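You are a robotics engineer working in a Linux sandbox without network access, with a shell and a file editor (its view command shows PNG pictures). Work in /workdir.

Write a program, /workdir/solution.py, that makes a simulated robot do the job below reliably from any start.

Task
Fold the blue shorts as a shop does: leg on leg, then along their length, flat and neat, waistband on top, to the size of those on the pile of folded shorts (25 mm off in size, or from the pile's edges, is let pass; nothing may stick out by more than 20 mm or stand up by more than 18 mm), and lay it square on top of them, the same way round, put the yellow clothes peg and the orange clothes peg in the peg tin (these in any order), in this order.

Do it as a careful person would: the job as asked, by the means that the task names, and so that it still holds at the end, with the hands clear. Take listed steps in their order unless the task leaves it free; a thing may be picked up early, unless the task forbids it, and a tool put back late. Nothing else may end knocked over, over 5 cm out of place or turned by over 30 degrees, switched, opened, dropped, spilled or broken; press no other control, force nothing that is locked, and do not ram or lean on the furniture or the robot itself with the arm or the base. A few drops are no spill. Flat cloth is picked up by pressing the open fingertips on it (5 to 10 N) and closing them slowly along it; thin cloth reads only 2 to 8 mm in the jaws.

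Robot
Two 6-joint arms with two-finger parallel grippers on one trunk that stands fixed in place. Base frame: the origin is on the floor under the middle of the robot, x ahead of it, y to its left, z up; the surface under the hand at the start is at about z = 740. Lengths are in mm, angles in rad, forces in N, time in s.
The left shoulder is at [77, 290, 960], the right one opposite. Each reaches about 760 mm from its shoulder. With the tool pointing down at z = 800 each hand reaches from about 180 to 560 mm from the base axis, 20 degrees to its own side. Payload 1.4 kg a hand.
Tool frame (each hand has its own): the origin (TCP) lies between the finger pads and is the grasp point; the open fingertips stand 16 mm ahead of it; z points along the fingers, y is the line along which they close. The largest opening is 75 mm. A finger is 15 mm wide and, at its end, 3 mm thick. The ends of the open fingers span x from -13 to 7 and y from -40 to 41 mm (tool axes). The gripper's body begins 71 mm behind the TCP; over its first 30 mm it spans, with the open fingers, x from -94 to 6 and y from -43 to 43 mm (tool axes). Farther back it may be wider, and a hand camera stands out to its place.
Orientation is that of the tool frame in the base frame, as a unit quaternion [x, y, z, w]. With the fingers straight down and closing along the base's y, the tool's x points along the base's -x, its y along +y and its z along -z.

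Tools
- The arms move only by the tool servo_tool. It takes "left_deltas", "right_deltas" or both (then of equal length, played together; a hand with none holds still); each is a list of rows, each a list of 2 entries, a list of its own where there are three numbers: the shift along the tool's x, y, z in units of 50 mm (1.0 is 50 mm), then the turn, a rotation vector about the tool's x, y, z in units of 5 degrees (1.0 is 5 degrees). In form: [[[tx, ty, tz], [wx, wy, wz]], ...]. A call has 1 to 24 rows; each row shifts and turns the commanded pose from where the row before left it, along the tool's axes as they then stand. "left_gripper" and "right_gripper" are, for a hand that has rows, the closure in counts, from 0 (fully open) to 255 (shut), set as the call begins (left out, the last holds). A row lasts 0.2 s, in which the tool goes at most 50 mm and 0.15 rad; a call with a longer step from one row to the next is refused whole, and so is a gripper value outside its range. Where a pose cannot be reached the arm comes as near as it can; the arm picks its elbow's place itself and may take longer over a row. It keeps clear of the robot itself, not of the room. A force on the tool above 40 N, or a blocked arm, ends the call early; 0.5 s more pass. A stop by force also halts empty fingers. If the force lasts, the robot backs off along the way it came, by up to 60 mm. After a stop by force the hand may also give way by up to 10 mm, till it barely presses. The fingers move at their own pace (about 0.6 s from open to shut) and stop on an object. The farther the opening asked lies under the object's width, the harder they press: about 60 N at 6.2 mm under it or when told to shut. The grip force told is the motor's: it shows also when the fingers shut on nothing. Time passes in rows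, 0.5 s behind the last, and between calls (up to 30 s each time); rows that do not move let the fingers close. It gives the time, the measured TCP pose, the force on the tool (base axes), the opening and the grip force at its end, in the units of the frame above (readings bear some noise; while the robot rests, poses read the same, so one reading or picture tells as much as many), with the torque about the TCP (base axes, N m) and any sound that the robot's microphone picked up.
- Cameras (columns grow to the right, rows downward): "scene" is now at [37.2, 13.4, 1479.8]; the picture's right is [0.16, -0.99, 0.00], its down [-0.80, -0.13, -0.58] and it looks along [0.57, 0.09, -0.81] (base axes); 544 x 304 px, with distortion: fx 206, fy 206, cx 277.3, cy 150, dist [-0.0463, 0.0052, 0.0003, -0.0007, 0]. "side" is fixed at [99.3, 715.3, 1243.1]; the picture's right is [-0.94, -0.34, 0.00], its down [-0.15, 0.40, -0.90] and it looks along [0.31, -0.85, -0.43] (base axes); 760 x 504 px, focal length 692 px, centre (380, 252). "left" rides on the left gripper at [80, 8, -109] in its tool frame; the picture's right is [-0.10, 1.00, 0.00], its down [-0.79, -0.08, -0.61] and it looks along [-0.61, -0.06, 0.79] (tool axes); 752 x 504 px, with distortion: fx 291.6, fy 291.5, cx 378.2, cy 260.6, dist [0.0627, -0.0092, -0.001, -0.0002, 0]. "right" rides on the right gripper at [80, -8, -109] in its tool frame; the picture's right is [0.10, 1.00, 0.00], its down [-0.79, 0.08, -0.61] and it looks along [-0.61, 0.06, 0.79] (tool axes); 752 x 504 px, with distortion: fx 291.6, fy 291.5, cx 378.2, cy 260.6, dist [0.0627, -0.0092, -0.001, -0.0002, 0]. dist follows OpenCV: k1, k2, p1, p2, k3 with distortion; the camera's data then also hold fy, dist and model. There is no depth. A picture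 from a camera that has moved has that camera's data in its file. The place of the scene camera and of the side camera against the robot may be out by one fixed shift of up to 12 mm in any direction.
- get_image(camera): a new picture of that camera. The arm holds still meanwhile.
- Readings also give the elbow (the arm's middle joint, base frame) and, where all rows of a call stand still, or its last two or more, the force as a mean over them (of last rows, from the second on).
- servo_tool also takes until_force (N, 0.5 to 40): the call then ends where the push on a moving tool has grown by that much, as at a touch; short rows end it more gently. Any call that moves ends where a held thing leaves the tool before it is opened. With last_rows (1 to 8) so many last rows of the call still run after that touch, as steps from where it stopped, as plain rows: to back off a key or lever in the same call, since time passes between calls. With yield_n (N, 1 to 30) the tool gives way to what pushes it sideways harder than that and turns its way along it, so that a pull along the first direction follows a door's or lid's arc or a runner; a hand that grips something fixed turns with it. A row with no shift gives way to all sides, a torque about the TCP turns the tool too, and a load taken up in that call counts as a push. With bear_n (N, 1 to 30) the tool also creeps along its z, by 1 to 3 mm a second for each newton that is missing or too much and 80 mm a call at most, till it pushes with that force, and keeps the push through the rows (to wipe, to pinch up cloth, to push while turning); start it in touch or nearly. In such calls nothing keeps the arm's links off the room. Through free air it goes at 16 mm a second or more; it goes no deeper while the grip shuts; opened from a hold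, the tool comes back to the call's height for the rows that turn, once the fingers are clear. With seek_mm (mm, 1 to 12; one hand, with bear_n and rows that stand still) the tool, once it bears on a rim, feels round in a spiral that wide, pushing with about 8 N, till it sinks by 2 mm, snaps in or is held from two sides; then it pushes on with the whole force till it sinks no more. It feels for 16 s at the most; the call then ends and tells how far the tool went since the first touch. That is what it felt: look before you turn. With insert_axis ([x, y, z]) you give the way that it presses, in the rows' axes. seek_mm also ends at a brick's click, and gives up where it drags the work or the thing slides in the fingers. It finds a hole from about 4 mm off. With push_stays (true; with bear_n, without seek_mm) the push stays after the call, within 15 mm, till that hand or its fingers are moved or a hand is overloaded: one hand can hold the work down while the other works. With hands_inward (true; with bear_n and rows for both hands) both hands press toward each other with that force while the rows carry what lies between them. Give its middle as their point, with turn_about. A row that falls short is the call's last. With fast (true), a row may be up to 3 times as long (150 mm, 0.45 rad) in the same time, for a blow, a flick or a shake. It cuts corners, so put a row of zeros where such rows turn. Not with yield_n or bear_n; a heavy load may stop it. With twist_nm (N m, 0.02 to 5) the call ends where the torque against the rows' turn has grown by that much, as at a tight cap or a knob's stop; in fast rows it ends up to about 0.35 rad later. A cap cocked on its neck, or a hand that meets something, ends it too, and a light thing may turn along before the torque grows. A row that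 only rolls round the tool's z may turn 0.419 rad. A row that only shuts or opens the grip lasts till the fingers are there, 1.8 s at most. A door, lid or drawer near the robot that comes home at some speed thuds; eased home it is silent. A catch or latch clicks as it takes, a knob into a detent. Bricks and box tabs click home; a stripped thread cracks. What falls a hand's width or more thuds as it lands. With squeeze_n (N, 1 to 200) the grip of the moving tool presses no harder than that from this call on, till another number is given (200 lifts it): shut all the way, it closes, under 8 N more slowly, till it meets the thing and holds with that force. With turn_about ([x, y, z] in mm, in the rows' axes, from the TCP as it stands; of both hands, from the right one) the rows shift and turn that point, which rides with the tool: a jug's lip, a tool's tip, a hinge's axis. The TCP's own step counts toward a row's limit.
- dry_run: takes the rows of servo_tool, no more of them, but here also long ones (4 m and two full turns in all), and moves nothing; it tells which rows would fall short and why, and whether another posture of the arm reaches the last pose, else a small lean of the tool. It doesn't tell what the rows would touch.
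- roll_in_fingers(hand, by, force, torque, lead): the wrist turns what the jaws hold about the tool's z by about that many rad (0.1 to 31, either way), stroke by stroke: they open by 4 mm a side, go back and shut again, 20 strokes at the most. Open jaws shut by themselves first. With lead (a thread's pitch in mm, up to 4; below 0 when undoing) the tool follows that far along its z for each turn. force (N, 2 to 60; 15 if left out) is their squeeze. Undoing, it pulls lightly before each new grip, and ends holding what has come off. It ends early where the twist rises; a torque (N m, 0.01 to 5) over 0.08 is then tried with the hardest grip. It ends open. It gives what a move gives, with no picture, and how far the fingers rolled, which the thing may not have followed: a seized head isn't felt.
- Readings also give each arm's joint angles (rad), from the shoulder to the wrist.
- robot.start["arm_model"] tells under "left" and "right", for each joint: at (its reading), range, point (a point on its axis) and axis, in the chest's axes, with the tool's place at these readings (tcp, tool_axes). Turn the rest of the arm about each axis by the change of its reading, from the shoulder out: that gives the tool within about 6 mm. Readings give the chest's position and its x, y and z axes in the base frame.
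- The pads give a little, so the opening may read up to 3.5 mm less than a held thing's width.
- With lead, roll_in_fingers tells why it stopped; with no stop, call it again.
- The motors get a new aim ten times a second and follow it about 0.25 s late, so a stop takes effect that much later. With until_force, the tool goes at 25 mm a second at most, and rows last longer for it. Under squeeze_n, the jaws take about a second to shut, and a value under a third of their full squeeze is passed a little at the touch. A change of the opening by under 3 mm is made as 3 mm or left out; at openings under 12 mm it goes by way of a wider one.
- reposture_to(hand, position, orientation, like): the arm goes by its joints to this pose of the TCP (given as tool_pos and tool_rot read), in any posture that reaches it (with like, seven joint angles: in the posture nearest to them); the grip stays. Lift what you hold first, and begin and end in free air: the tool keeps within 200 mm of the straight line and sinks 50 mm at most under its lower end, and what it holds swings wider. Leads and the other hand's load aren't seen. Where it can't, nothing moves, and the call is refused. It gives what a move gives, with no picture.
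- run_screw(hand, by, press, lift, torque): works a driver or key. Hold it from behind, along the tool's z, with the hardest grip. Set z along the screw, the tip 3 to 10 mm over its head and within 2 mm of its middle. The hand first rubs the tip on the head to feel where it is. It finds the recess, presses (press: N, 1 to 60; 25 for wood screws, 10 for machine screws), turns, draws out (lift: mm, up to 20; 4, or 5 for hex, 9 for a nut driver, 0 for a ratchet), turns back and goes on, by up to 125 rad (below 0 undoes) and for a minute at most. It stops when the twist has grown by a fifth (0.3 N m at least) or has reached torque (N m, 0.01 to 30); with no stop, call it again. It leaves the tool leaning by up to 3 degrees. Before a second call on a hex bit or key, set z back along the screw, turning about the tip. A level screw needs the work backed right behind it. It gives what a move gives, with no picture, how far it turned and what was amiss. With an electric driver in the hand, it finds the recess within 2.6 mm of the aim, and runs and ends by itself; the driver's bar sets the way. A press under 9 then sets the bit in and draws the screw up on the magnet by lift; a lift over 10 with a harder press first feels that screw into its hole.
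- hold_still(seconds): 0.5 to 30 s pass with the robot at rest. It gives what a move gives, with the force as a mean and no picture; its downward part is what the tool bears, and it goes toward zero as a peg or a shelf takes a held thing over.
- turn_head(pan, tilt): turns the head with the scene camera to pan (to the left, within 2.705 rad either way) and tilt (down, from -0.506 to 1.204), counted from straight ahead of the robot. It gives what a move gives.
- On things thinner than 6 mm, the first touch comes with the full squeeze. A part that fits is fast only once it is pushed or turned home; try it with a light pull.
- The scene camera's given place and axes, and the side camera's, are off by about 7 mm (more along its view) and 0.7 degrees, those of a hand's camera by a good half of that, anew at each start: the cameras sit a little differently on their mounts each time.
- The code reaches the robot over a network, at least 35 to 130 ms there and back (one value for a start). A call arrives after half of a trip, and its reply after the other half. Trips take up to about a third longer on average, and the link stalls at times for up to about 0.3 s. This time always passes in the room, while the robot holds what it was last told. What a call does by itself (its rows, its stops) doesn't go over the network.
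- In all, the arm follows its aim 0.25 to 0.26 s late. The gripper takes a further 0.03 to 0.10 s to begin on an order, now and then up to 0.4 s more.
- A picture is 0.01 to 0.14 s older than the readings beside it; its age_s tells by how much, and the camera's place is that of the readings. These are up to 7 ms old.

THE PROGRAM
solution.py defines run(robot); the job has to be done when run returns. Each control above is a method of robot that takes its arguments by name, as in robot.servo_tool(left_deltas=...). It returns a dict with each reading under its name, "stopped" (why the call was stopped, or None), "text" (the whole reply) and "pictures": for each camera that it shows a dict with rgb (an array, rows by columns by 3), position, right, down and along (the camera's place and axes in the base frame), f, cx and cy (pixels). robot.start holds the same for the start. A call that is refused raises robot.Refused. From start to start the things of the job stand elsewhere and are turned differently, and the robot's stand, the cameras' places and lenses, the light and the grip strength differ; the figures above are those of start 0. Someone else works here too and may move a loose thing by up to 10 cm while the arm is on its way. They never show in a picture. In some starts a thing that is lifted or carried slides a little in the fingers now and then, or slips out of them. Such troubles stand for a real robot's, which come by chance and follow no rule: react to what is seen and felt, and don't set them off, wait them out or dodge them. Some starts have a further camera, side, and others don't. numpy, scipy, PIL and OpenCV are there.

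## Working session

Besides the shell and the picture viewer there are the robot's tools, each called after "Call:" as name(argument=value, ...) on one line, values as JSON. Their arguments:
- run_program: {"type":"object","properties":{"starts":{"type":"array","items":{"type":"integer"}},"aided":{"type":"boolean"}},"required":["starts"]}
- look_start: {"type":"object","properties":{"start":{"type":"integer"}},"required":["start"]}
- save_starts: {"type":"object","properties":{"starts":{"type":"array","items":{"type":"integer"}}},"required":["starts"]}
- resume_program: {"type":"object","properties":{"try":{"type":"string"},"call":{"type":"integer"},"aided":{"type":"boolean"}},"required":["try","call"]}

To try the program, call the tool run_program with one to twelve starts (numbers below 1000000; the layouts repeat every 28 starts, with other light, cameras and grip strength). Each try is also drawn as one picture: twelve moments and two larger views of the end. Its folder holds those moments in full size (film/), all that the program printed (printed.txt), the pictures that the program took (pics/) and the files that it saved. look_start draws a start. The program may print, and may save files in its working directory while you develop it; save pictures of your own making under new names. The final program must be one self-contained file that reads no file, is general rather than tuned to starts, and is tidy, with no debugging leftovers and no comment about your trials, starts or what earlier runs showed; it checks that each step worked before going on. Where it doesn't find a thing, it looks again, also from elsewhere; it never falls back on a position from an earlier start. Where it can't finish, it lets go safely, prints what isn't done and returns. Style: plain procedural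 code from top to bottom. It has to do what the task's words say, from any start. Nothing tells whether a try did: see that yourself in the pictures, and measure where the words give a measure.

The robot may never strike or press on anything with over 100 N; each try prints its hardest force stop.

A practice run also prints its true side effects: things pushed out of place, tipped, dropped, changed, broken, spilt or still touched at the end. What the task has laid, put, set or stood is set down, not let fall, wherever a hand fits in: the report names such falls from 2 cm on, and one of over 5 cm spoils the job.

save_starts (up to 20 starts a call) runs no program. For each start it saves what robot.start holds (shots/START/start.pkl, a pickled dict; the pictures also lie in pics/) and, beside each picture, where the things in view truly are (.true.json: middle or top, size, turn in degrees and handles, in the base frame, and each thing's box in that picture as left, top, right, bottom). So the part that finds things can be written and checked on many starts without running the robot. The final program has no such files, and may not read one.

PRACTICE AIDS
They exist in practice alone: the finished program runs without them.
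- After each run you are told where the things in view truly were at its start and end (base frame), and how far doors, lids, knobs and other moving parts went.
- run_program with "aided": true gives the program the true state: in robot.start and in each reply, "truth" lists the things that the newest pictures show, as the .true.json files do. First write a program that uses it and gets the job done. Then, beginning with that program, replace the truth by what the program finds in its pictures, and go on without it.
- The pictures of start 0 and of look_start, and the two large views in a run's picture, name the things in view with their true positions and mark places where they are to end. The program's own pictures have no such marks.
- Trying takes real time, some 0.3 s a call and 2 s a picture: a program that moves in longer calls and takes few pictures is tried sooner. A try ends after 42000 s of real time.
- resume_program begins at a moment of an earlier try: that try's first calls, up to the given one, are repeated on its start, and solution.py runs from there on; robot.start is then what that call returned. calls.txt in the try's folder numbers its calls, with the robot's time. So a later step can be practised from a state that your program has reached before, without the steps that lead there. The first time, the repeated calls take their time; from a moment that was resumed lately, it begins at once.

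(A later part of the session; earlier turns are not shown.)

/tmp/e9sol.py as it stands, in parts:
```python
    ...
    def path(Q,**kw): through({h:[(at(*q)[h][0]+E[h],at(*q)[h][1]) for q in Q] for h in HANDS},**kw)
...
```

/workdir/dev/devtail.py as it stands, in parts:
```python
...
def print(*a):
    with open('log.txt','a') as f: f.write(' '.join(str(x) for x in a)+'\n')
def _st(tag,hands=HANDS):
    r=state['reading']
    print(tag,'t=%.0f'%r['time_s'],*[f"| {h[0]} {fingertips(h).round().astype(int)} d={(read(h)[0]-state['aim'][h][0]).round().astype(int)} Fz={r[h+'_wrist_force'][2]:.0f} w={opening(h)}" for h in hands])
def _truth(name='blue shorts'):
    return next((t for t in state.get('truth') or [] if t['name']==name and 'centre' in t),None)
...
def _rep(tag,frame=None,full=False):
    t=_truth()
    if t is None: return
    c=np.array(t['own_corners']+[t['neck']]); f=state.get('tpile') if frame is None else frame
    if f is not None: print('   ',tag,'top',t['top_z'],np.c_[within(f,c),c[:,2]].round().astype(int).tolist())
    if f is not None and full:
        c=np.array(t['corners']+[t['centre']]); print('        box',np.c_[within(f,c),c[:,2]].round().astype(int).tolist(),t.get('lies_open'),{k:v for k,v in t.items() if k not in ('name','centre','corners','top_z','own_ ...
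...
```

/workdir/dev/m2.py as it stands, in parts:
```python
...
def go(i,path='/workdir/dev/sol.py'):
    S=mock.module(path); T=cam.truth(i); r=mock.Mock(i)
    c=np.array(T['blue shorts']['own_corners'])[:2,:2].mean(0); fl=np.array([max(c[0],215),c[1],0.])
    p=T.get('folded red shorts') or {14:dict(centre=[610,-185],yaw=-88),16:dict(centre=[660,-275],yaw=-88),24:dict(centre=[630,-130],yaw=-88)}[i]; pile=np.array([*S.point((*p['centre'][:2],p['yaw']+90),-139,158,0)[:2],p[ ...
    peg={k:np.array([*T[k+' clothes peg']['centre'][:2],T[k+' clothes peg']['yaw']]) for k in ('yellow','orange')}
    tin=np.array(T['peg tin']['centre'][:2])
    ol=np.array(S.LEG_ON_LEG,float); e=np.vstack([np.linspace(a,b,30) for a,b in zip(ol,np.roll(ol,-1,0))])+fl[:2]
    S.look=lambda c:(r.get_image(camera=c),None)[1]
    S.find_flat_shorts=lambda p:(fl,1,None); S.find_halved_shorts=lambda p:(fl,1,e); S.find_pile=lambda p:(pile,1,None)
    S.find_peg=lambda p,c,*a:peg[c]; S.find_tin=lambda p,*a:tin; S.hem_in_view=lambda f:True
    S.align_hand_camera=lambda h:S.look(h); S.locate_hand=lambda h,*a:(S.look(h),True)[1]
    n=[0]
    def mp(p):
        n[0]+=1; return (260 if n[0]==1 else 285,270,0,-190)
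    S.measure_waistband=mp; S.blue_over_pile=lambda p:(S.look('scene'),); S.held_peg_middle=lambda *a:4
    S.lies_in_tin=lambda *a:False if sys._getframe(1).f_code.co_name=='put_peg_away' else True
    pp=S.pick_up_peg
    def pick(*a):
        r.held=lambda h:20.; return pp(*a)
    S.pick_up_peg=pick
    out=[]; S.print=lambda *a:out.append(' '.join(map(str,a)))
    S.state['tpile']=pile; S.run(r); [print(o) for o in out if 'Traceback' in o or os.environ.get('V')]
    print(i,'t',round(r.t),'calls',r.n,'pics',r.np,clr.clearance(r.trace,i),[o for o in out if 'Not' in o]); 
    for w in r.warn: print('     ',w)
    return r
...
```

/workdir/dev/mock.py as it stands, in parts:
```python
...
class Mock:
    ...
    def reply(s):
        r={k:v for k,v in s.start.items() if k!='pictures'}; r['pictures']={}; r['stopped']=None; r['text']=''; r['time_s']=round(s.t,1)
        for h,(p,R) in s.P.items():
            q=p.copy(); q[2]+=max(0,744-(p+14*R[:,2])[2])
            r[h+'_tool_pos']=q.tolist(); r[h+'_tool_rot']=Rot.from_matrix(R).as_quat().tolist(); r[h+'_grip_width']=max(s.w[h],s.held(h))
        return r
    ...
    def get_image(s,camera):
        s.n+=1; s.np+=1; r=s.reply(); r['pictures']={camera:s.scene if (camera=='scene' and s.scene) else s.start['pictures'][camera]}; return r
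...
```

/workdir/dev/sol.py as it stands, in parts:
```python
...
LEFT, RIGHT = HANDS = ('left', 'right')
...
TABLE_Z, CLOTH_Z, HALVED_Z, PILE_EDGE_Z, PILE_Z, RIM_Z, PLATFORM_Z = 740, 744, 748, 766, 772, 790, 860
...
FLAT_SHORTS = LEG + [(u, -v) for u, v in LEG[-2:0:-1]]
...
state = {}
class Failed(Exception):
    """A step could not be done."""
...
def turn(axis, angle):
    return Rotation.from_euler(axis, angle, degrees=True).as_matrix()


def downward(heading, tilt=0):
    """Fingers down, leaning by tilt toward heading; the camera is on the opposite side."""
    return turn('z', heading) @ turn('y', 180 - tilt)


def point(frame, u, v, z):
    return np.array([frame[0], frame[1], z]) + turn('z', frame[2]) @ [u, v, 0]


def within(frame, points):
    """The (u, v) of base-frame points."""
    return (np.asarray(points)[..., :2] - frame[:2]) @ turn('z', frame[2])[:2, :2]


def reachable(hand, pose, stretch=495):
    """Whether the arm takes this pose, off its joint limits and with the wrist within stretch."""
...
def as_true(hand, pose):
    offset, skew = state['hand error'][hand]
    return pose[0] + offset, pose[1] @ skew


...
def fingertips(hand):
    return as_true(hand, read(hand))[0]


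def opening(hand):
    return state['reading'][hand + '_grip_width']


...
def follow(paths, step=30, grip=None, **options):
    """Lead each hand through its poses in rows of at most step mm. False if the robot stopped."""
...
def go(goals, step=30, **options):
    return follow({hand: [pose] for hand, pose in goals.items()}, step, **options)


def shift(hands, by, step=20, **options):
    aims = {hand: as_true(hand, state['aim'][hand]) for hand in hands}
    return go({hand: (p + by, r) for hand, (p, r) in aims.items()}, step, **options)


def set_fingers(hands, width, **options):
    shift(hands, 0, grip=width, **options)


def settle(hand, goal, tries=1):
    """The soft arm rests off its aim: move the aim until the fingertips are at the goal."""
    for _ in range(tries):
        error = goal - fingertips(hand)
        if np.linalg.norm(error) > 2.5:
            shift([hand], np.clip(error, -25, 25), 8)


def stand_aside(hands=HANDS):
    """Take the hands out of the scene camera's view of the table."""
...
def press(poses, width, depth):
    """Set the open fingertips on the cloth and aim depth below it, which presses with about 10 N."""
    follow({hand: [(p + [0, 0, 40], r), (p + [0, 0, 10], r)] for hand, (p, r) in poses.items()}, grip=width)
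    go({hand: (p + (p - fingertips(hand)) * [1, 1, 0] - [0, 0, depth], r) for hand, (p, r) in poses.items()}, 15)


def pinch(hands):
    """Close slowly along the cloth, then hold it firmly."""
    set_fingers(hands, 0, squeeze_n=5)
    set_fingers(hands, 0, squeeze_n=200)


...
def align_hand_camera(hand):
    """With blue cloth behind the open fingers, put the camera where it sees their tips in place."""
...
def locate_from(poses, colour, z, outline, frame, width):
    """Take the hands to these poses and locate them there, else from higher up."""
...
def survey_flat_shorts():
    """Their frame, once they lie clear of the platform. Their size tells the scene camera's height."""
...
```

View /workdir/view/arcW.png

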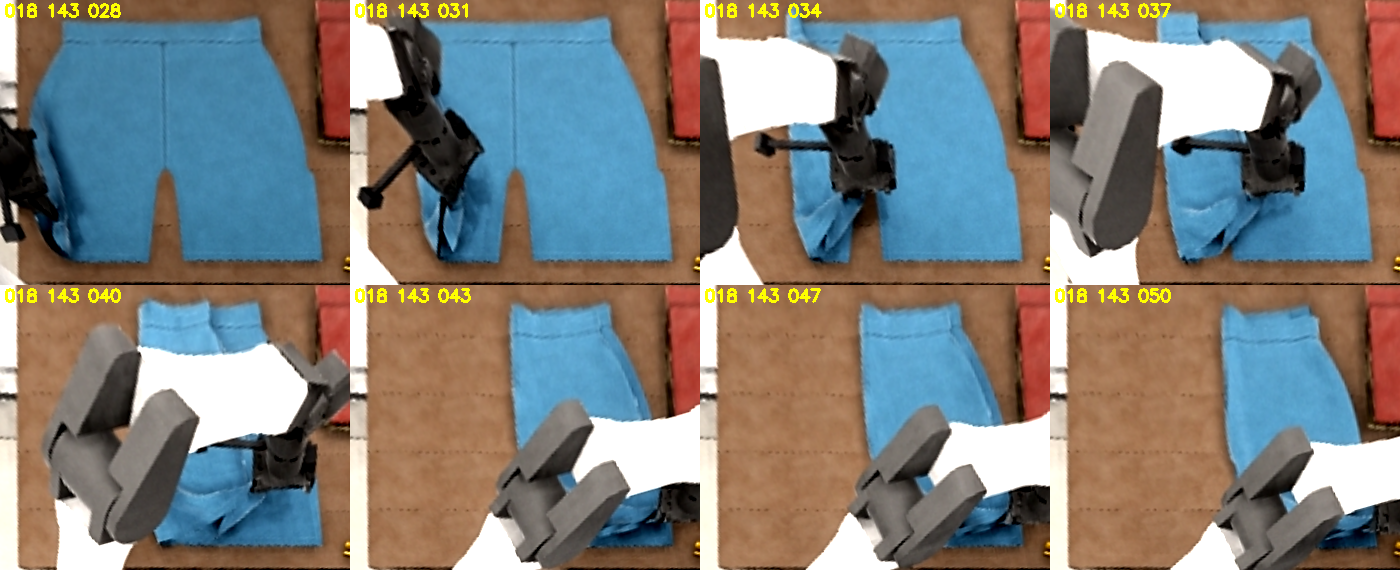

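```bash
cd /workdir/dev; sed -i "s/r\[h+'_grip_width'\]=max(s.w\[h\],s.held(h))/r[h+'_grip_width']=max(s.w[h],s.held(h)); r[h+'_gripper_force']=20.*(s.w[h]<s.held(h))/" mock.py
cat > e14.py <<'E'


# ---- experiment
PEGX=[325,370,286,245,272,318,296,345,211,256,377,382,371,308,344,283,346,293,399,347,321,351,304,313,353,426,354,326]
def layout():
    t=next((t for t in state['robot'].start.get('truth') or [] if t['name']=='yellow clothes peg' and 'centre' in t),None)
    return 0 if t is None else int(np.argmin(abs(np.array(PEGX)-t['centre'][0])))
VARIANT={0:(0,0),2:(1,0),3:(0,1),4:(1,1),5:(0,2),6:(1,2),7:(1,0),8:(0,0),9:(0,2),10:(1,1),11:(0,1),23:(1,2)}
def snap(tag,frame,cams=('scene',)):
    for c in cams:
        r=state['robot'].get_image(camera=c); state['truth']=r.get('truth')
    _st(tag,[LEFT]); _rep(tag,frame)
def pinch_hem(frame, rot):
    V=VARIANT.get(layout(),(0,0))[0]
    spot={LEFT: (point(frame, 20, 280, CLOTH_Z), rot @ turn('x', -2))}
    press(spot, 40, 17); pinch([LEFT])
    for k in range(3):
        if opening(LEFT)>5: break
        if V==0 and opening(LEFT)>0.7 and k==0:
            set_fingers([LEFT],44); shift([LEFT],np.array([0,0,-6]))
        else:
            set_fingers([LEFT],12); shift([LEFT],np.array([0,0,40]),45)
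            press({LEFT: (point(frame, (20,25,16)[k], 280, CLOTH_Z), rot @ turn('x', -2))}, 44, 20)
        pinch([LEFT])
    if opening(LEFT)<0.7: raise Failed('cannot pinch the hem')
    return 38
def fold_leg_on_leg():
    frame = survey_flat_shorts()
    heading = frame[2]
    tilt = next((t for t in (0, 10, 15, 20, 25)
                 if reachable(LEFT, (point(frame, 45, -300, 790), downward(heading - 90, t)), 500)), 30)
    go({LEFT: (point(frame, 70, 170, 820), downward(heading))}, 100, grip=40)
    set_fingers([LEFT], 40)
    align_hand_camera(LEFT)
    errors = []
    for v, rot in ((-295, downward(heading - 90, tilt)), (285, downward(heading + 90, tilt))):
        go({LEFT: (point(frame, 50, 0, 850), downward(heading))}, 100)
        if not locate_from({LEFT: (point(frame, 35, v, 805), rot)}, 'blue', CLOTH_Z, FLAT_SHORTS, frame, 40):
            raise Failed('the hand camera does not see the hem where it should be')
        errors.append(state['hand error'][LEFT])
    state['camera error']['scene'][:2] -= (errors[0][0] + errors[1][0])[:2] / 2
    t=_truth(); c=np.array(t['own_corners'])[:2,:2].mean(0); F=np.array([*c,0])
    u = pinch_hem(frame, downward(heading + 90, tilt))
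    end = point(frame, u, -within(frame, fingertips(LEFT))[1] - 6, CLOTH_Z + 12)
    state['hand error'][LEFT] = errors[0]
    start = as_true(LEFT, state['aim'][LEFT])[0]
    arc = []
    for s in np.linspace(0, 1, 25)[1:]:
        tip = start + (end - start) * s + turn('z', heading) @ [80 * np.sin(np.pi * s) ** 0.8, 0, 0]
        tip[2] = CLOTH_Z + np.interp(s, [0, 0.04, 0.1, 0.17, 0.25, 0.42, 0.93, 1], [0, 36, 59, 69, 69, 56, 51, 23])
        arc.append((tip, downward(heading + 90 - 180 * min(1, 2 * s) ** 0.8, tilt * abs(2 * s - 1))))
    follow({LEFT: arc}, 149)
    V=VARIANT.get(layout(),(0,0)); print('EAR',V,'tilt',tilt)
    settle(LEFT, end, 2); snap('held',F,['left'])
    set_fingers([LEFT], 30)
    shift([LEFT], np.array([0, 0, 50])); snap('ear',F,['left'])
    rot=arc[-1][1]; V=V[1]
    def at(u,z,v=-296): return np.maximum(point(frame,u,v,z),[218,-1e9,0])
    def to(p,step=12): shift([LEFT],p-fingertips(LEFT),step); print('   at',within(frame,fingertips(LEFT)).round(),fingertips(LEFT)[2].round())
    go({LEFT:(at(95,795),rot)},grip=20 if V==0 else 3)
    if V==0:
        to(at(90,760)); to(at(55,754)); to(at(28,752)); to(at(12,732))
    elif V==1:
        to(at(88,755)); to(at(80,738)); shift([LEFT],(at(4,0)-fingertips(LEFT))*[1,1,0],15)
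    else:
        to(at(90,758)); to(at(65,752)); to(at(35,751)); to(at(5,750))
    _st('swept',[LEFT])
    shift([LEFT], np.array([0, 0, 55])); snap('flat',F,['left'])
    go({LEFT: (np.array([330, 200, 950.0]), downward(-40, 10))}, 100)
    stand_aside(); snap('half',F)
def fold_onto_pile(): return True
E
cat sol.py devtail.py e14.py > ../solution.py; python m2.py 0 9 2>&1 | tail; mkdir -p /tmp/mock; cd /tmp/mock; python - <<'E'
import sys; sys.path.insert(0,'/workdir/dev')
import os; os.environ['V']=''
import m2,mock
mock.Mock.get_image_=mock.Mock.get_image
m2.go(9,'/workdir/solution.py')
E
```

```text
0 t 108 calls 109 pics 29 {'post': (104, 53, 'c'), 'stand': (65, 56, 'c')} []
9 t 109 calls 109 pics 29 {'post': (85, 47, 'c'), 'stand': (61, 60, 'c')} []
Traceback (most recent call last):
  File "/workdir/solution.py", line 872, in run
    try: _run(robot); _st('end',[])
         ~~~~^^^^^^^
  File "/workdir/solution.py", line 817, in run
    print('Done:' if step() else 'Not done:', name)
                     ~~~~^^
  File "/workdir/solution.py", line 802, in fold_shorts
    fold_leg_on_leg()
    ~~~~~~~~~~~~~~~^^
  File "/workdir/solution.py", line 916, in fold_leg_on_leg
    t=_truth(); c=np.array(t['own_corners'])[:2,:2].mean(0); F=np.array([*c,0])
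                           ~^^^^^^^^^^^^^^^
TypeError: 'NoneType' object is not subscriptable

9 t 13 calls 15 pics 5 {'post': (264, 1, 'b'), 'stand': (279, 1, 'b')} ['Traceback (most recent call last):\n  File "/workdir/solution.py", line 872, in run\n    try: _run(robot); _st(\'end\',[])\n         ~~~~^^^^^^^\n  File "/workdir/solution.py", line 817, in run\n    print(\'Done:\' if step() else \'Not done:\', name)\n                     ~~~~^^\n  File "/workdir/solution.py", line 802, in fold_shorts\n    fold_leg_on_leg()\n    ~~~~~~~~~~~~~~~^^\n  File "/workdir/solution.py", line 916, in fold_leg_on_leg\n    t=_truth(); c=np.array(t[\'own_corners\'])[:2,:2].mean(0); F=np.array([*c,0])\n                           ~^^^^^^^^^^^^^^^\nTypeError: \'NoneType\' object is not subscriptable\n']
```

```bash
cd /workdir/dev; sed -i "s/S.state\['tpile'\]=pile; S.run(r)/S.state['tpile']=pile; S.state['truth']=r.start['truth']; S.run(r)/" m2.py
cat > mt.sh <<'E'
mkdir -p /tmp/mock; cd /tmp/mock; python - "$@" <<'P'
import sys; sys.path.insert(0,'/workdir/dev')
import m2
for i in sys.argv[1:]: m2.go(int(i),'/workdir/solution.py')
P
E
bash mt.sh 9 2 10 | cut -c1-200
```

```text
9 t 75 calls 81 pics 23 {'post': (114, 52, 'b'), 'stand': (77, 55, 'b')} []
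2 t 75 calls 81 pics 23 {'post': (157, 55, 'b'), 'stand': (93, 55, 'b')} []
10 t 74 calls 81 pics 23 {'post': (213, 55, 'b'), 'stand': (189, 52, 'b')} []
```

Call:
run_program(starts=[364,366,367,368,369,370,371,372,373,374,375,387], aided=true)

```text
start 364: the program ran to its end; ended at 95 s after 93 calls; force stops 0; side effects: none; picture: runs/019_start364/film.png
truly, at the start (base frame, mm): blue shorts middle [503.0, 260.0, 743.0], its own corners (two of the hem, then the upper outer ends) [[265.0, -57.0, 746.0], [265.0, 577.0, 746.0], [745.0, 458.0, 747.0], [744.0, 65.0, 750.0]], the middle of its top edge [745.0, 260.0, 743.0], 100% lying open; yellow clothes peg middle [325.0, -98.0, 748.0], turned -11.0 degrees; peg tin top [324.0, -249.0, 744.0], turned -90.0 degrees; orange clothes peg middle [333.0, -160.0, 748.0], turned 8.0 degrees; peg tin middle [324.0, -249.0, 765.0], turned -90.0 degrees; folded red shorts middle [547.0, -245.0, 764.0], turned -89.0 degrees; folded beige shorts middle [540.0, -239.0, 748.0], turned -91.0 degrees; red stopper middle [393.0, -445.0, 785.0], turned -90.0 degrees; green stopper middle [445.0, -445.0, 785.0], turned -90.0 degrees; mustard lid middle [506.0, -445.0, 774.0], turned -90.0 degrees; cruet post middle [565.0, -445.0, 806.0], turned -90.0 degrees; mustard pot middle [385.0, -555.0, 762.0], turned -90.0 degrees
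truly, at the end (base frame, mm): blue shorts middle [452.0, 96.0, 745.0], its own corners (two of the hem, then the upper outer ends) [[205.0, -63.0, 740.0], [222.0, -56.0, 772.0], [681.0, 22.0, 757.0], [692.0, 22.0, 748.0]], the middle of its top edge [701.0, 208.0, 757.0], 51% lying open; yellow clothes peg middle [338.0, -252.0, 752.0], turned -4.0 degrees; peg tin top [331.0, -248.0, 744.0], turned -89.0 degrees; orange clothes peg middle [334.0, -231.0, 753.0], turned 1.0 degrees; red stopper middle [393.0, -445.0, 785.0], turned -90.0 degrees; mustard pot middle [385.0, -555.0, 762.0], turned -90.0 degrees; blue liner middle [385.0, -635.0, 767.0], turned -90.0 degrees; green stopper middle [445.0, -445.0, 785.0], turned -90.0 degrees; mustard lid middle [506.0, -445.0, 774.0], turned -90.0 degrees; peg tin middle [331.0, -248.0, 765.0], turned -89.0 degrees; gallery plate middle [525.0, -582.0, 748.0], turned -90.0 degrees; cruet post middle [565.0, -445.0, 806.0], turned -90.0 degrees

start 366: the program ran to its end; ended at 103 s after 93 calls; force stops 0; side effects: peg tin tipped; peg tin is still touched; yellow peg is still touched; picture: runs/019_start366/film.png
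truly, at the start (base frame, mm): blue shorts middle [503.0, 310.0, 743.0], its own corners (two of the hem, then the upper outer ends) [[265.0, -7.0, 746.0], [265.0, 627.0, 746.0], [745.0, 508.0, 747.0], [744.0, 115.0, 750.0]], the middle of its top edge [745.0, 310.0, 743.0], 100% lying open; yellow clothes peg middle [286.0, -30.0, 748.0], turned -8.0 degrees; peg tin top [351.0, -243.0, 744.0], turned -67.0 degrees; orange clothes peg middle [262.0, -114.0, 748.0], turned -134.0 degrees; peg tin middle [351.0, -243.0, 765.0], turned -67.0 degrees; red stopper middle [393.0, -395.0, 785.0], turned -90.0 degrees; folded red shorts middle [589.0, -171.0, 764.0], turned -85.0 degrees; folded beige shorts middle [583.0, -166.0, 748.0], turned -88.0 degrees; green stopper middle [445.0, -395.0, 785.0], turned -90.0 degrees; mustard lid middle [506.0, -395.0, 774.0], turned -90.0 degrees; cruet post middle [565.0, -395.0, 806.0], turned -90.0 degrees; mustard pot middle [385.0, -505.0, 762.0], turned -90.0 degrees
truly, at the end (base frame, mm): blue shorts middle [459.0, 151.0, 746.0], its own corners (two of the hem, then the upper outer ends) [[216.0, -17.0, 743.0], [235.0, -4.0, 773.0], [689.0, 85.0, 757.0], [701.0, 81.0, 748.0]], the middle of its top edge [706.0, 269.0, 755.0], 52% lying open; yellow clothes peg middle [200.0, -531.0, 1024.0], turned 24.0 degrees; peg tin top [164.0, -519.0, 1025.0], turned -67.0 degrees; orange clothes peg middle [255.0, -140.0, 748.0], turned -162.0 degrees; peg tin middle [183.0, -518.0, 1035.0], turned -67.0 degrees; mustard pot middle [385.0, -505.0, 762.0], turned -90.0 degrees; blue liner middle [385.0, -585.0, 767.0], turned -90.0 degrees; red stopper middle [393.0, -395.0, 785.0], turned -90.0 degrees; green stopper middle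 [445.0, -395.0, 785.0], turned -90.0 degrees; mustard lid middle [506.0, -395.0, 774.0], turned -90.0 degrees; gallery plate middle [525.0, -532.0, 748.0], turned -90.0 degrees; cruet post middle [565.0, -395.0, 806.0], turned -90.0 degrees

start 367: the program ran to its end; ended at 136 s after 134 calls; force stops 0; side effects: peg tin tipped; peg tin is still touched; picture: runs/019_start367/film.png
truly, at the start (base frame, mm): blue shorts middle [503.0, 210.0, 743.0], its own corners (two of the hem, then the upper outer ends) [[265.0, -107.0, 746.0], [265.0, 527.0, 746.0], [745.0, 408.0, 747.0], [744.0, 15.0, 750.0]], the middle of its top edge [745.0, 210.0, 743.0], 100% lying open; yellow clothes peg middle [245.0, -189.0, 748.0], turned 70.0 degrees; peg tin top [403.0, -329.0, 744.0], turned -86.0 degrees; orange clothes peg middle [386.0, -197.0, 748.0], turned 7.0 degrees; red stopper middle [393.0, -495.0, 785.0], turned -90.0 degrees; green stopper middle [445.0, -495.0, 785.0], turned -90.0 degrees; mustard pot middle [385.0, -605.0, 762.0], turned -90.0 degrees; peg tin middle [403.0, -329.0, 765.0], turned -86.0 degrees; mustard lid middle [506.0, -495.0, 774.0], turned -90.0 degrees; blue liner middle [385.0, -685.0, 767.0], turned -90.0 degrees; cruet post middle [565.0, -495.0, 806.0], turned -90.0 degrees; gallery plate middle [525.0, -632.0, 748.0], turned -90.0 degrees
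truly, at the end (base frame, mm): blue shorts middle [448.0, 54.0, 745.0], its own corners (two of the hem, then the upper outer ends) [[195.0, -75.0, 723.0], [180.0, -57.0, 748.0], [663.0, -52.0, 753.0], [682.0, -40.0, 748.0]], the middle of its top edge [706.0, 134.0, 761.0], 51% lying open; yellow clothes peg middle [244.0, -500.0, 1006.0], turned 28.0 degrees; peg tin top [193.0, -498.0, 1016.0], turned -80.0 degrees; orange clothes peg middle [386.0, -197.0, 748.0], turned 7.0 degrees; peg tin middle [211.0, -497.0, 1028.0], turned -80.0 degrees; red stopper middle [393.0, -495.0, 785.0], turned -90.0 degrees; green stopper middle [445.0, -495.0, 785.0], turned -90.0 degrees; mustard pot middle [385.0, -605.0, 762.0], turned -90.0 degrees; blue liner middle [385.0, -685.0, 767.0], turned -90.0 degrees; mustard lid middle [506.0, -495.0, 774.0], turned -90.0 degrees; cruet post middle [565.0, -495.0, 806.0], turned -90.0 degrees; gallery plate middle [525.0, -632.0, 748.0], turned -90.0 degrees

start 368: the program ran to its end; ended at 119 s after 108 calls; force stops 0; side effects: none; picture: runs/019_start368/film.png
truly, at the start (base frame, mm): blue shorts middle [453.0, 210.0, 743.0], its own corners (two of the hem, then the upper outer ends) [[215.0, -107.0, 746.0], [215.0, 527.0, 746.0], [695.0, 408.0, 747.0], [694.0, 15.0, 750.0]], the middle of its top edge [695.0, 210.0, 743.0], 100% lying open; yellow clothes peg middle [272.0, -158.0, 748.0], turned 1.0 degrees; peg tin top [261.0, -343.0, 744.0], turned -100.0 degrees; orange clothes peg middle [240.0, -222.0, 748.0], turned -7.0 degrees; peg tin middle [261.0, -343.0, 765.0], turned -100.0 degrees; folded red shorts middle [507.0, -280.0, 764.0], turned -92.0 degrees; folded beige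 shorts middle [501.0, -274.0, 748.0], turned -94.0 degrees; red stopper middle [343.0, -495.0, 785.0], turned -90.0 degrees; green stopper middle [395.0, -495.0, 785.0], turned -90.0 degrees; mustard lid middle [456.0, -495.0, 774.0], turned -90.0 degrees; cruet post middle [515.0, -495.0, 806.0], turned -90.0 degrees; mustard pot middle [335.0, -605.0, 762.0], turned -90.0 degrees
truly, at the end (base frame, mm): blue shorts middle [401.0, 50.0, 745.0], its own corners (two of the hem, then the upper outer ends) [[161.0, -106.0, 742.0], [200.0, -88.0, 774.0], [620.0, -42.0, 742.0], [647.0, -12.0, 748.0]], the middle of its top edge [649.0, 149.0, 765.0], 51% lying open; yellow clothes peg middle [264.0, -352.0, 752.0], turned 5.0 degrees; peg tin top [263.0, -340.0, 744.0], turned -98.0 degrees; orange clothes peg middle [259.0, -329.0, 752.0], turned 8.0 degrees; red stopper middle [343.0, -495.0, 785.0], turned -90.0 degrees; green stopper middle [395.0, -495.0, 785.0], turned -90.0 degrees; mustard pot middle [335.0, -605.0, 762.0], turned -90.0 degrees; peg tin middle [263.0, -340.0, 765.0], turned -98.0 degrees; blue liner middle [335.0, -685.0, 767.0], turned -90.0 degrees; mustard lid middle [456.0, -495.0, 774.0], turned -90.0 degrees; cruet post middle [515.0, -495.0, 806.0], turned -90.0 degrees; gallery plate middle [475.0, -632.0, 748.0], turned -90.0 degrees

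start 369: the program ran to its end; ended at 173 s after 170 calls; force stops 0; side effects: peg tin tipped; peg tin is still touched; picture: runs/019_start369/film.png
truly, at the start (base frame, mm): blue shorts middle [503.0, 260.0, 743.0], its own corners (two of the hem, then the upper outer ends) [[265.0, -57.0, 746.0], [265.0, 577.0, 746.0], [745.0, 458.0, 747.0], [744.0, 65.0, 750.0]], the middle of its top edge [745.0, 260.0, 743.0], 100% lying open; yellow clothes peg middle [318.0, -84.0, 748.0], turned 16.0 degrees; peg tin top [367.0, -267.0, 744.0], turned -98.0 degrees; orange clothes peg middle [300.0, -142.0, 748.0], turned 10.0 degrees; peg tin middle [367.0, -267.0, 765.0], turned -98.0 degrees; red stopper middle [393.0, -445.0, 785.0], turned -90.0 degrees; folded red shorts middle [618.0, -214.0, 764.0], turned -84.0 degrees; folded beige shorts middle [612.0, -209.0, 748.0], turned -87.0 degrees; green stopper middle [445.0, -445.0, 785.0], turned -90.0 degrees; mustard lid middle [506.0, -445.0, 774.0], turned -90.0 degrees; cruet post middle [565.0, -445.0, 806.0], turned -90.0 degrees; mustard pot middle [385.0, -555.0, 762.0], turned -90.0 degrees
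truly, at the end (base frame, mm): blue shorts middle [451.0, 92.0, 745.0], its own corners (two of the hem, then the upper outer ends) [[204.0, -65.0, 740.0], [220.0, -58.0, 771.0], [678.0, 14.0, 758.0], [688.0, 14.0, 748.0]], the middle of its top edge [702.0, 199.0, 757.0], 51% lying open; yellow clothes peg middle [216.0, -514.0, 993.0], turned 10.0 degrees; peg tin top [168.0, -514.0, 1019.0], turned -83.0 degrees; orange clothes peg middle [300.0, -152.0, 748.0], turned 0.0 degrees; peg tin middle [188.0, -512.0, 1025.0], turned -83.0 degrees; red stopper middle [393.0, -445.0, 785.0], turned -90.0 degrees; mustard pot middle [385.0, -555.0, 762.0], turned -90.0 degrees; blue liner middle [385.0, -635.0, 767.0], turned -90.0 degrees; green stopper middle [445.0, -445.0, 785.0], turned -90.0 degrees; mustard lid middle [506.0, -445.0, 774.0], turned -90.0 degrees; cruet post middle [565.0, -445.0, 806.0], turned -90.0 degrees; gallery plate middle [525.0, -582.0, 748.0], turned -90.0 degrees

start 370: the program ran to its end; ended at 98 s after 92 calls; force stops 0; side effects: none; picture: runs/019_start370/film.png
truly, at the start (base frame, mm): blue shorts middle [553.0, 210.0, 743.0], its own corners (two of the hem, then the upper outer ends) [[315.0, -107.0, 746.0], [315.0, 527.0, 746.0], [795.0, 408.0, 747.0], [794.0, 15.0, 750.0]], the middle of its top edge [795.0, 210.0, 743.0], 100% lying open; yellow clothes peg middle [296.0, -163.0, 748.0], turned 95.0 degrees; peg tin top [358.0, -329.0, 744.0], turned -77.0 degrees; orange clothes peg middle [389.0, -164.0, 748.0], turned 31.0 degrees; peg tin middle [358.0, -329.0, 765.0], turned -77.0 degrees; red stopper middle [443.0, -495.0, 785.0], turned -90.0 degrees; folded red shorts middle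 [622.0, -274.0, 764.0], turned -87.0 degrees; folded beige shorts middle [615.0, -268.0, 748.0], turned -90.0 degrees; green stopper middle [495.0, -495.0, 785.0], turned -90.0 degrees; mustard lid middle [556.0, -495.0, 774.0], turned -90.0 degrees; cruet post middle [615.0, -495.0, 806.0], turned -90.0 degrees
truly, at the end (base frame, mm): blue shorts middle [537.0, 63.0, 745.0], its own corners (two of the hem, then the upper outer ends) [[318.0, -124.0, 742.0], [298.0, -116.0, 757.0], [769.0, 9.0, 745.0], [788.0, 30.0, 748.0]], the middle of its top edge [770.0, 196.0, 766.0], 51% lying open; yellow clothes peg middle [377.0, -347.0, 752.0], turned -170.0 degrees; peg tin top [375.0, -330.0, 744.0], turned -83.0 degrees; orange clothes peg middle [381.0, -324.0, 753.0], turned 5.0 degrees; red stopper middle [443.0, -495.0, 785.0], turned -90.0 degrees; mustard pot middle [435.0, -605.0, 762.0], turned -90.0 degrees; peg tin middle [375.0, -330.0, 765.0], turned -83.0 degrees; green stopper middle [495.0, -495.0, 785.0], turned -90.0 degrees; blue liner middle [435.0, -685.0, 767.0], turned -90.0 degrees; mustard lid middle [556.0, -495.0, 774.0], turned -90.0 degrees

start 371: the program ran to its end; ended at 97 s after 96 calls; force stops 0; side effects: none; picture: runs/019_start371/film.png
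truly, at the start (base frame, mm): blue shorts middle [503.0, 210.0, 743.0], its own corners (two of the hem, then the upper outer ends) [[265.0, -107.0, 746.0], [265.0, 527.0, 746.0], [745.0, 408.0, 747.0], [744.0, 15.0, 750.0]], the middle of its top edge [745.0, 210.0, 743.0], 100% lying open; yellow clothes peg middle [345.0, -135.0, 748.0], turned -162.0 degrees; peg tin top [363.0, -318.0, 744.0], turned -57.0 degrees; orange clothes peg middle [349.0, -202.0, 748.0], turned -13.0 degrees; peg tin middle [363.0, -318.0, 765.0], turned -57.0 degrees; red stopper middle [393.0, -495.0, 785.0], turned -90.0 degrees; folded red shorts middle [614.0, -254.0, 764.0], turned -85.0 degrees; green stopper middle [445.0, -495.0, 785.0], turned -90.0 degrees; folded beige shorts middle [607.0, -249.0, 748.0], turned -87.0 degrees
truly, at the end (base frame, mm): blue shorts middle [489.0, 67.0, 745.0], its own corners (two of the hem, then the upper outer ends) [[263.0, -118.0, 742.0], [251.0, -106.0, 758.0], [723.0, 16.0, 756.0], [738.0, 24.0, 748.0]], the middle of its top edge [723.0, 205.0, 759.0], 51% lying open; yellow clothes peg middle [370.0, -331.0, 752.0], turned -178.0 degrees; peg tin top [364.0, -317.0, 744.0], turned -58.0 degrees; orange clothes peg middle [369.0, -311.0, 752.0], turned -1.0 degrees; red stopper middle [393.0, -495.0, 785.0], turned -90.0 degrees; mustard pot middle [385.0, -605.0, 762.0], turned -90.0 degrees; green stopper middle [445.0, -495.0, 785.0], turned -90.0 degrees; blue liner middle [385.0, -685.0, 767.0], turned -90.0 degrees; peg tin middle [364.0, -317.0, 765.0], turned -58.0 degrees; mustard lid middle [506.0, -495.0, 774.0], turned -90.0 degrees; cruet post middle [565.0, -495.0, 806.0], turned -90.0 degrees; gallery plate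 middle [525.0, -632.0, 748.0], turned -90.0 degrees

start 372: the program ran to its end; ended at 112 s after 107 calls; force stops 0; side effects: none; picture: runs/019_start372/film.png
truly, at the start (base frame, mm): blue shorts middle [403.0, 210.0, 743.0], its own corners (two of the hem, then the upper outer ends) [[165.0, -107.0, 746.0], [165.0, 527.0, 746.0], [645.0, 408.0, 747.0], [644.0, 15.0, 750.0]], the middle of its top edge [645.0, 210.0, 743.0], 100% lying open; yellow clothes peg middle [211.0, -161.0, 748.0], turned 6.0 degrees; peg tin top [229.0, -360.0, 744.0], turned -89.0 degrees; orange clothes peg middle [258.0, -270.0, 748.0], turned 8.0 degrees; peg tin middle [229.0, -360.0, 765.0], turned -89.0 degrees; folded red shorts middle [482.0, -279.0, 764.0], turned -91.0 degrees; folded beige shorts middle [476.0, -274.0, 748.0], turned -94.0 degrees; red stopper middle [293.0, -495.0, 785.0], turned -90.0 degrees; green stopper middle [345.0, -495.0, 785.0], turned -90.0 degrees; mustard lid middle [406.0, -495.0, 774.0], turned -90.0 degrees; cruet post middle [465.0, -495.0, 806.0], turned -90.0 degrees; mustard pot middle [285.0, -605.0, 762.0], turned -90.0 degrees; gallery plate middle [425.0, -632.0, 748.0], turned -90.0 degrees
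truly, at the end (base frame, mm): blue shorts middle [495.0, 78.0, 745.0], its own corners (two of the hem, then the upper outer ends) [[256.0, -97.0, 742.0], [270.0, -88.0, 763.0], [736.0, 29.0, 757.0], [736.0, 21.0, 748.0]], the middle of its top edge [734.0, 213.0, 751.0], 51% lying open; yellow clothes peg middle [235.0, -382.0, 752.0], turned 1.0 degrees; peg tin top [239.0, -368.0, 744.0], turned -90.0 degrees; orange clothes peg middle [240.0, -355.0, 753.0], turned -1.0 degrees; red stopper middle [293.0, -495.0, 785.0], turned -90.0 degrees; green stopper middle [345.0, -495.0, 785.0], turned -90.0 degrees; mustard pot middle [285.0, -605.0, 762.0], turned -90.0 degrees; mustard lid middle [406.0, -495.0, 774.0], turned -90.0 degrees; blue liner middle [285.0, -685.0, 767.0], turned -90.0 degrees; peg tin middle [239.0, -368.0, 765.0], turned -90.0 degrees; cruet post middle [465.0, -495.0, 806.0], turned -90.0 degrees; gallery plate middle [425.0, -632.0, 748.0], turned -90.0 degrees; folded red shorts middle [482.0, -279.0, 764.0], turned -91.0 degrees; cruet base middle [400.0, -840.0, 768.0], turned -90.0 degrees

start 373: the program ran to its end; ended at 109 s after 95 calls; force stops 0; side effects: none; picture: runs/019_start373/film.png
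truly, at the start (base frame, mm): blue shorts middle [453.0, 210.0, 743.0], its own corners (two of the hem, then the upper outer ends) [[215.0, -107.0, 746.0], [215.0, 527.0, 746.0], [695.0, 408.0, 747.0], [694.0, 15.0, 750.0]], the middle of its top edge [695.0, 210.0, 743.0], 100% lying open; yellow clothes peg middle [256.0, -135.0, 748.0], turned -13.0 degrees; peg tin top [344.0, -357.0, 744.0], turned -104.0 degrees; orange clothes peg middle [363.0, -168.0, 748.0], turned 34.0 degrees; peg tin middle [344.0, -357.0, 765.0], turned -104.0 degrees; folded red shorts middle [614.0, -248.0, 764.0], turned -88.0 degrees; folded beige shorts middle [607.0, -243.0, 748.0], turned -90.0 degrees; green stopper middle [395.0, -495.0, 785.0], turned -90.0 degrees; red stopper middle [343.0, -495.0, 785.0], turned -90.0 degrees; mustard lid middle [456.0, -495.0, 774.0], turned -90.0 degrees; cruet post middle [515.0, -495.0, 806.0], turned -90.0 degrees
truly, at the end (base frame, mm): blue shorts middle [390.0, 37.0, 745.0], its own corners (two of the hem, then the upper outer ends) [[140.0, -114.0, 720.0], [153.0, -112.0, 754.0], [624.0, -32.0, 754.0], [623.0, -49.0, 748.0]], the middle of its top edge [641.0, 144.0, 747.0], 52% lying open; yellow clothes peg middle [354.0, -373.0, 753.0], turned 2.0 degrees; peg tin top [350.0, -361.0, 744.0], turned -108.0 degrees; orange clothes peg middle [351.0, -347.0, 753.0], turned 4.0 degrees; red stopper middle [343.0, -495.0, 785.0], turned -90.0 degrees; green stopper middle [395.0, -495.0, 785.0], turned -90.0 degrees; mustard pot middle [335.0, -605.0, 762.0], turned -90.0 degrees; blue liner middle [335.0, -685.0, 767.0], turned -90.0 degrees; peg tin middle [350.0, -361.0, 765.0], turned -108.0 degrees; mustard lid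 middle [456.0, -495.0, 774.0], turned -90.0 degrees; cruet post middle [515.0, -495.0, 806.0], turned -90.0 degrees; gallery plate middle [475.0, -632.0, 748.0], turned -90.0 degrees

start 374: the program ran to its end; ended at 91 s after 88 calls; force stops 0; side effects: none; picture: runs/019_start374/film.png
truly, at the start (base frame, mm): blue shorts middle [553.0, 160.0, 743.0], its own corners (two of the hem, then the upper outer ends) [[315.0, -157.0, 746.0], [315.0, 477.0, 746.0], [795.0, 358.0, 747.0], [794.0, -35.0, 750.0]], the middle of its top edge [795.0, 160.0, 743.0], 100% lying open; yellow clothes peg middle [377.0, -183.0, 748.0], turned 7.0 degrees; peg tin top [443.0, -288.0, 744.0], turned -108.0 degrees; orange clothes peg middle [320.0, -256.0, 748.0], turned 3.0 degrees; peg tin middle [443.0, -288.0, 765.0], turned -108.0 degrees; red stopper middle [443.0, -545.0, 785.0], turned -90.0 degrees; green stopper middle [495.0, -545.0, 785.0], turned -90.0 degrees; folded red shorts middle [683.0, -305.0, 764.0], turned -87.0 degrees; folded beige shorts middle [677.0, -300.0, 748.0], turned -89.0 degrees; mustard lid middle [556.0, -545.0, 774.0], turned -90.0 degrees
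truly, at the end (base frame, mm): blue shorts middle [501.0, -17.0, 745.0], its own corners (two of the hem, then the upper outer ends) [[271.0, -204.0, 743.0], [295.0, -185.0, 773.0], [736.0, -60.0, 755.0], [744.0, -74.0, 748.0]], the middle of its top edge [737.0, 119.0, 749.0], 52% lying open; yellow clothes peg middle [444.0, -300.0, 752.0], turned -9.0 degrees; peg tin top [443.0, -289.0, 744.0], turned -108.0 degrees; orange clothes peg middle [439.0, -277.0, 752.0], turned -1.0 degrees; red stopper middle [443.0, -545.0, 785.0], turned -90.0 degrees; mustard pot middle [435.0, -655.0, 762.0], turned -90.0 degrees; green stopper middle [495.0, -545.0, 785.0], turned -90.0 degrees; blue liner middle [435.0, -735.0, 767.0], turned -90.0 degrees; mustard lid middle [556.0, -545.0, 774.0], turned -90.0 degrees; peg tin middle [443.0, -289.0, 765.0], turned -108.0 degrees

start 375: the program ran to its end; ended at 101 s after 96 calls; force stops 1, the hardest at 54 N; side effects: none; picture: runs/019_start375/film.png
truly, at the start (base frame, mm): blue shorts middle [553.0, 160.0, 743.0], its own corners (two of the hem, then the upper outer ends) [[315.0, -157.0, 746.0], [315.0, 477.0, 746.0], [795.0, 358.0, 747.0], [794.0, -35.0, 750.0]], the middle of its top edge [795.0, 160.0, 743.0], 100% lying open; yellow clothes peg middle [382.0, -192.0, 748.0], turned -15.0 degrees; peg tin top [405.0, -388.0, 744.0], turned -102.0 degrees; orange clothes peg middle [402.0, -269.0, 748.0], turned 25.0 degrees; peg tin middle [405.0, -388.0, 765.0], turned -102.0 degrees; folded red shorts middle [659.0, -338.0, 764.0], turned -93.0 degrees; folded beige shorts middle [653.0, -332.0, 748.0], turned -95.0 degrees; red stopper middle [443.0, -545.0, 785.0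], turned -90.0 degrees; green stopper middle [495.0, -545.0, 785.0], turned -90.0 degrees; mustard lid middle [556.0, -545.0, 774.0], turned -90.0 degrees; cruet post middle [615.0, -545.0, 806.0], turned -90.0 degrees
truly, at the end (base frame, mm): blue shorts middle [546.0, 15.0, 746.0], its own corners (two of the hem, then the upper outer ends) [[320.0, -168.0, 742.0], [327.0, -169.0, 763.0], [782.0, -32.0, 757.0], [792.0, -30.0, 748.0]], the middle of its top edge [781.0, 153.0, 760.0], 50% lying open; yellow clothes peg middle [440.0, -408.0, 752.0], turned 21.0 degrees; peg tin top [434.0, -392.0, 744.0], turned -89.0 degrees; orange clothes peg middle [428.0, -376.0, 753.0], turned 12.0 degrees; red stopper middle [443.0, -545.0, 785.0], turned -90.0 degrees; green stopper middle [495.0, -545.0, 785.0], turned -90.0 degrees; mustard pot middle [435.0, -655.0, 762.0], turned -90.0 degrees; peg tin middle [434.0, -392.0, 765.0], turned -89.0 degrees; blue liner middle [435.0, -735.0, 767.0], turned -90.0 degrees; mustard lid middle [556.0, -545.0, 774.0], turned -90.0 degrees; cruet post middle [615.0, -545.0, 806.0], turned -90.0 degrees

start 387: the program ran to its end; ended at 120 s after 108 calls; force stops 1, the hardest at 40 N; side effects: none; picture: runs/019_start387/film.png
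truly, at the start (base frame, mm): blue shorts middle [453.0, 260.0, 743.0], its own corners (two of the hem, then the upper outer ends) [[215.0, -57.0, 746.0], [215.0, 577.0, 746.0], [695.0, 458.0, 747.0], [694.0, 65.0, 750.0]], the middle of its top edge [695.0, 260.0, 743.0], 100% lying open; yellow clothes peg middle [313.0, -75.0, 748.0], turned -7.0 degrees; peg tin top [247.0, -277.0, 744.0], turned -85.0 degrees; orange clothes peg middle [245.0, -159.0, 748.0], turned -74.0 degrees; peg tin middle [247.0, -277.0, 765.0], turned -85.0 degrees; folded red shorts middle [519.0, -234.0, 764.0], turned -87.0 degrees; folded beige shorts middle [513.0, -229.0, 748.0], turned -90.0 degrees; red stopper middle [343.0, -445.0, 785.0], turned -90.0 degrees; green stopper middle [395.0, -445.0, 785.0], turned -90.0 degrees; mustard lid middle [456.0, -445.0, 774.0], turned -90.0 degrees; cruet post middle [515.0, -445.0, 806.0], turned -90.0 degrees
truly, at the end (base frame, mm): blue shorts middle [412.0, 108.0, 745.0], its own corners (two of the hem, then the upper outer ends) [[168.0, -50.0, 742.0], [174.0, -32.0, 763.0], [636.0, 23.0, 752.0], [655.0, 37.0, 748.0]], the middle of its top edge [661.0, 213.0, 761.0], 52% lying open; yellow clothes peg middle [255.0, -295.0, 752.0], turned 4.0 degrees; peg tin top [252.0, -280.0, 744.0], turned -85.0 degrees; orange clothes peg middle [251.0, -274.0, 753.0], turned 2.0 degrees; red stopper middle [343.0, -445.0, 785.0], turned -90.0 degrees; mustard pot middle [335.0, -555.0, 762.0], turned -90.0 degrees; blue liner middle [335.0, -635.0, 767.0], turned -90.0 degrees; green stopper middle [395.0, -445.0, 785.0], turned -90.0 degrees; mustard lid middle [456.0, -445.0, 774.0], turned -90.0 degrees; peg tin middle [252.0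, -280.0, 765.0], turned -85.0 degrees; cruet post middle [515.0, -445.0, 806.0], turned -90.0 degrees; gallery plate middle [475.0, -582.0, 748.0], turned -90.0 degrees; cruet base middle [450.0, -790.0, 768.0], turned -90.0 degrees
```

```bash
cd /workdir/dev; for s in 364 366 367 368 369 370 371 372 373 374 375 387; do echo "== $s $(grep EAR ../runs/019_start$s/log.txt) w: $(grep -E '^pinch' ../runs/019_start$s/log.txt | grep -oE 'w=[0-9.]+' | tr '\n' ' ')"; grep -E "held top|ear top|flat top" ../runs/019_start$s/log.txt | sed 's/, /,/g; s/  */ /g' | sed -E 's/,\[[-0-9,]+\]\]$//' ; grep -E "^   at" ../runs/019_start$s/log.txt | sed 's/  */ /g; s/at//; s/\.0//; s/\.//g' | tr '\n' ' '; grep swept ../runs/019_start$s/log.txt | cut -d'|' -f2; done
```

```text
== 364 EAR (0, 0) tilt 0 w: w=3.7 w=8.1 
 held top 781.0 [[0,-322,743],[61,-313,754],[465,-190,757],[476,-191,748]
 ear top 774.0 [[1,-323,742],[12,-314,772],[466,-190,757],[476,-191,748]
 flat top 773.0 [[-60,-323,740],[-43,-316,772],[416,-238,757],[427,-238,748]
  [ 92 -295] 769   [ 72 -288] 748   [ 27 -295] 749   [ 22 -297] 748  l [289 -32 748] d=[28  5 22] Fz=9 w=19.3
== 366 EAR (1, 0) tilt 0 w: w=5.9 
 held top 776.0 [[1,-325,743],[56,-318,748],[464,-187,757],[476,-190,748]
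 ear top 773.0 [[2,-326,742],[21,-313,773],[464,-187,757],[476,-190,748]
 flat top 773.0 [[-50,-325,743],[-31,-313,773],[424,-226,757],[435,-229,748]
  [ 93 -293] 766   [ 66 -292] 747   [ 27 -296] 748   [ 21 -297] 747  l [294  10 747] d=[25  3 17] Fz=7 w=19.5
== 367 EAR (0, 1) tilt 0 w: w=2.3 w=3.2 w=6.4 
 held top 780.0 [[-1,-325,743],[60,-301,757],[459,-202,755],[474,-188,748]
 ear top 778.0 [[0,-325,742],[58,-299,767],[459,-202,755],[474,-188,748]
 flat top 766.0 [[-70,-285,723],[-85,-267,749],[398,-262,753],[417,-250,748]
  [ 79 -282] 753   [ 94 -307] 752  l [283 -80 752] d=[15  3 15] Fz=7 w=2.0
== 368 EAR (1, 1) tilt 0 w: w=3.9 w=4.6 w=3.9 w=4.8 
 held top 771.0 [[5,-324,743],[56,-309,747],[452,-202,744],[474,-171,748]
 ear top 771.0 [[14,-327,742],[62,-301,763],[452,-202,744],[474,-171,748]
 flat top 776.0 [[-54,-316,742],[-15,-298,773],[405,-252,742],[432,-222,748]
  [ 91 -293] 764   [ 88 -297] 752  l [240 -96 753] d=[37 -8 30] Fz=11 w=2.1
== 369 EAR (0, 2) tilt 0 w: w=4.0 w=6.9 
 held top 773.0 [[1,-325,743],[59,-320,752],[467,-191,758],[476,-191,748]
 ear top 773.0 [[1,-325,743],[22,-317,773],[467,-191,758],[476,-191,748]
 flat top 772.0 [[-67,-318,739],[-52,-312,771],[412,-246,758],[422,-247,748]
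  [ 93 -295] 769   [ 70 -290] 744   [ 41 -294] 745   [ 4 -296] 746  l [284 -30 746] d=[14  8 -2] Fz=1 w=2.0
== 370 EAR (1, 2) tilt 10 w: w=2.1 w=7.1 
 held top 778.0 [[4,-334,743],[70,-305,757],[454,-200,749],[474,-179,748]
 ear top 770.0 [[4,-334,743],[72,-290,765],[454,-200,749],[474,-179,748]
 flat top 768.0 [[3,-334,742],[-16,-326,757],[454,-201,745],[473,-180,748]
  [ 82 -282] 747   [ 70 -294] 747   [ 30 -299] 749   [ 6 -297] 750  l [322 -81 750] d=[  1   8 -12] Fz=-1 w=2.1
== 371 EAR (1, 0) tilt 0 w: w=3.8 w=8.6 
 held top 770.0 [[1,-327,743],[57,-314,749],[459,-192,757],[474,-184,748]
 ear top 772.0 [[1,-328,742],[48,-311,771],[459,-192,757],[474,-184,748]
 flat top 766.0 [[-2,-328,742],[-14,-316,758],[458,-194,756],[473,-186,748]
  [ 85 -282] 745   [ 60 -297] 748   [ 27 -295] 750   [ 22 -297] 747  l [275 -80 747] d=[14 10  2] Fz=2 w=20.1
== 372 EAR (0, 0) tilt 0 w: w=6.4 
 held top 771.0 [[-14,-322,743],[48,-319,753],[468,-175,753],[460,-197,748]
 ear top 765.0 [[-12,-322,743],[24,-320,764],[468,-175,753],[460,-197,748]
 flat top 765.0 [[-20,-318,742],[-6,-309,763],[460,-192,757],[460,-200,748]
  [ 83 -284] 750   [ 59 -295] 750   [ 30 -297] 753   [ 24 -298] 748  l [289 -60 748] d=[14  6  5] Fz=3 w=20.2
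== 373 EAR (0, 2) tilt 0 w: w=3.2 w=6.1 
 held top 772.0 [[0,-322,743],[47,-321,760],[477,-177,754],[477,-194,749]
 ear top 765.0 [[1,-322,742],[24,-319,760],[477,-177,755],[478,-194,748]
 flat top 765.0 [[-76,-320,721],[-64,-320,754],[410,-241,754],[408,-258,748]
  [ 94 -298] 768   [ 81 -288] 749   [ 39 -298] 749   [ 7 -298] 749  l [217 -96 749] d=[22 -1  8] Fz=4 w=2.6
== 374 EAR (1, 1) tilt 20 w: w=6.5 
 held top 770.0 [[3,-335,743],[71,-317,744],[465,-174,755],[475,-188,749]
 ear top 772.0 [[9,-339,742],[65,-318,766],[465,-174,755],[475,-188,748]
 flat top 773.0 [[-49,-359,742],[-24,-342,773],[421,-220,755],[429,-234,748]
  [ 84 -288] 754   [ 84 -294] 754  l [ 348 -160  753] d=[ 23 -11  19] Fz=5 w=2.9
== 375 EAR (0, 1) tilt 15 w: w=3.2 w=8.4 
 held top 768.0 [[1,-324,743],[63,-323,750],[466,-192,757],[477,-190,748]
 ear top 773.0 [[6,-327,742],[28,-324,773],[467,-192,757],[477,-190,748]
 flat top 768.0 [[5,-328,742],[12,-329,763],[467,-192,757],[477,-190,748]
  [ 68 -284] 758   [ 61 -274] 743  l [ 333 -138  735] d=[11 -7 -8] Fz=-2 w=3.2
== 387 EAR (1, 2) tilt 0 w: w=2.0 w=3.3 w=5.0 w=7.6 
 held top 780.0 [[2,-324,743],[41,-310,770],[458,-198,753],[476,-183,748]
 ear top 782.0 [[2,-324,742],[26,-306,772],[458,-198,753],[476,-183,748]
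 flat top 775.0 [[-47,-310,742],[-41,-292,763],[421,-237,752],[440,-223,748]
  [ 92 -293] 767   [ 67 -296] 748   [ 45 -295] 745   [ 13 -292] 745  l [216 -25 745] d=[12  5 -1] Fz=0 w=3.0
```

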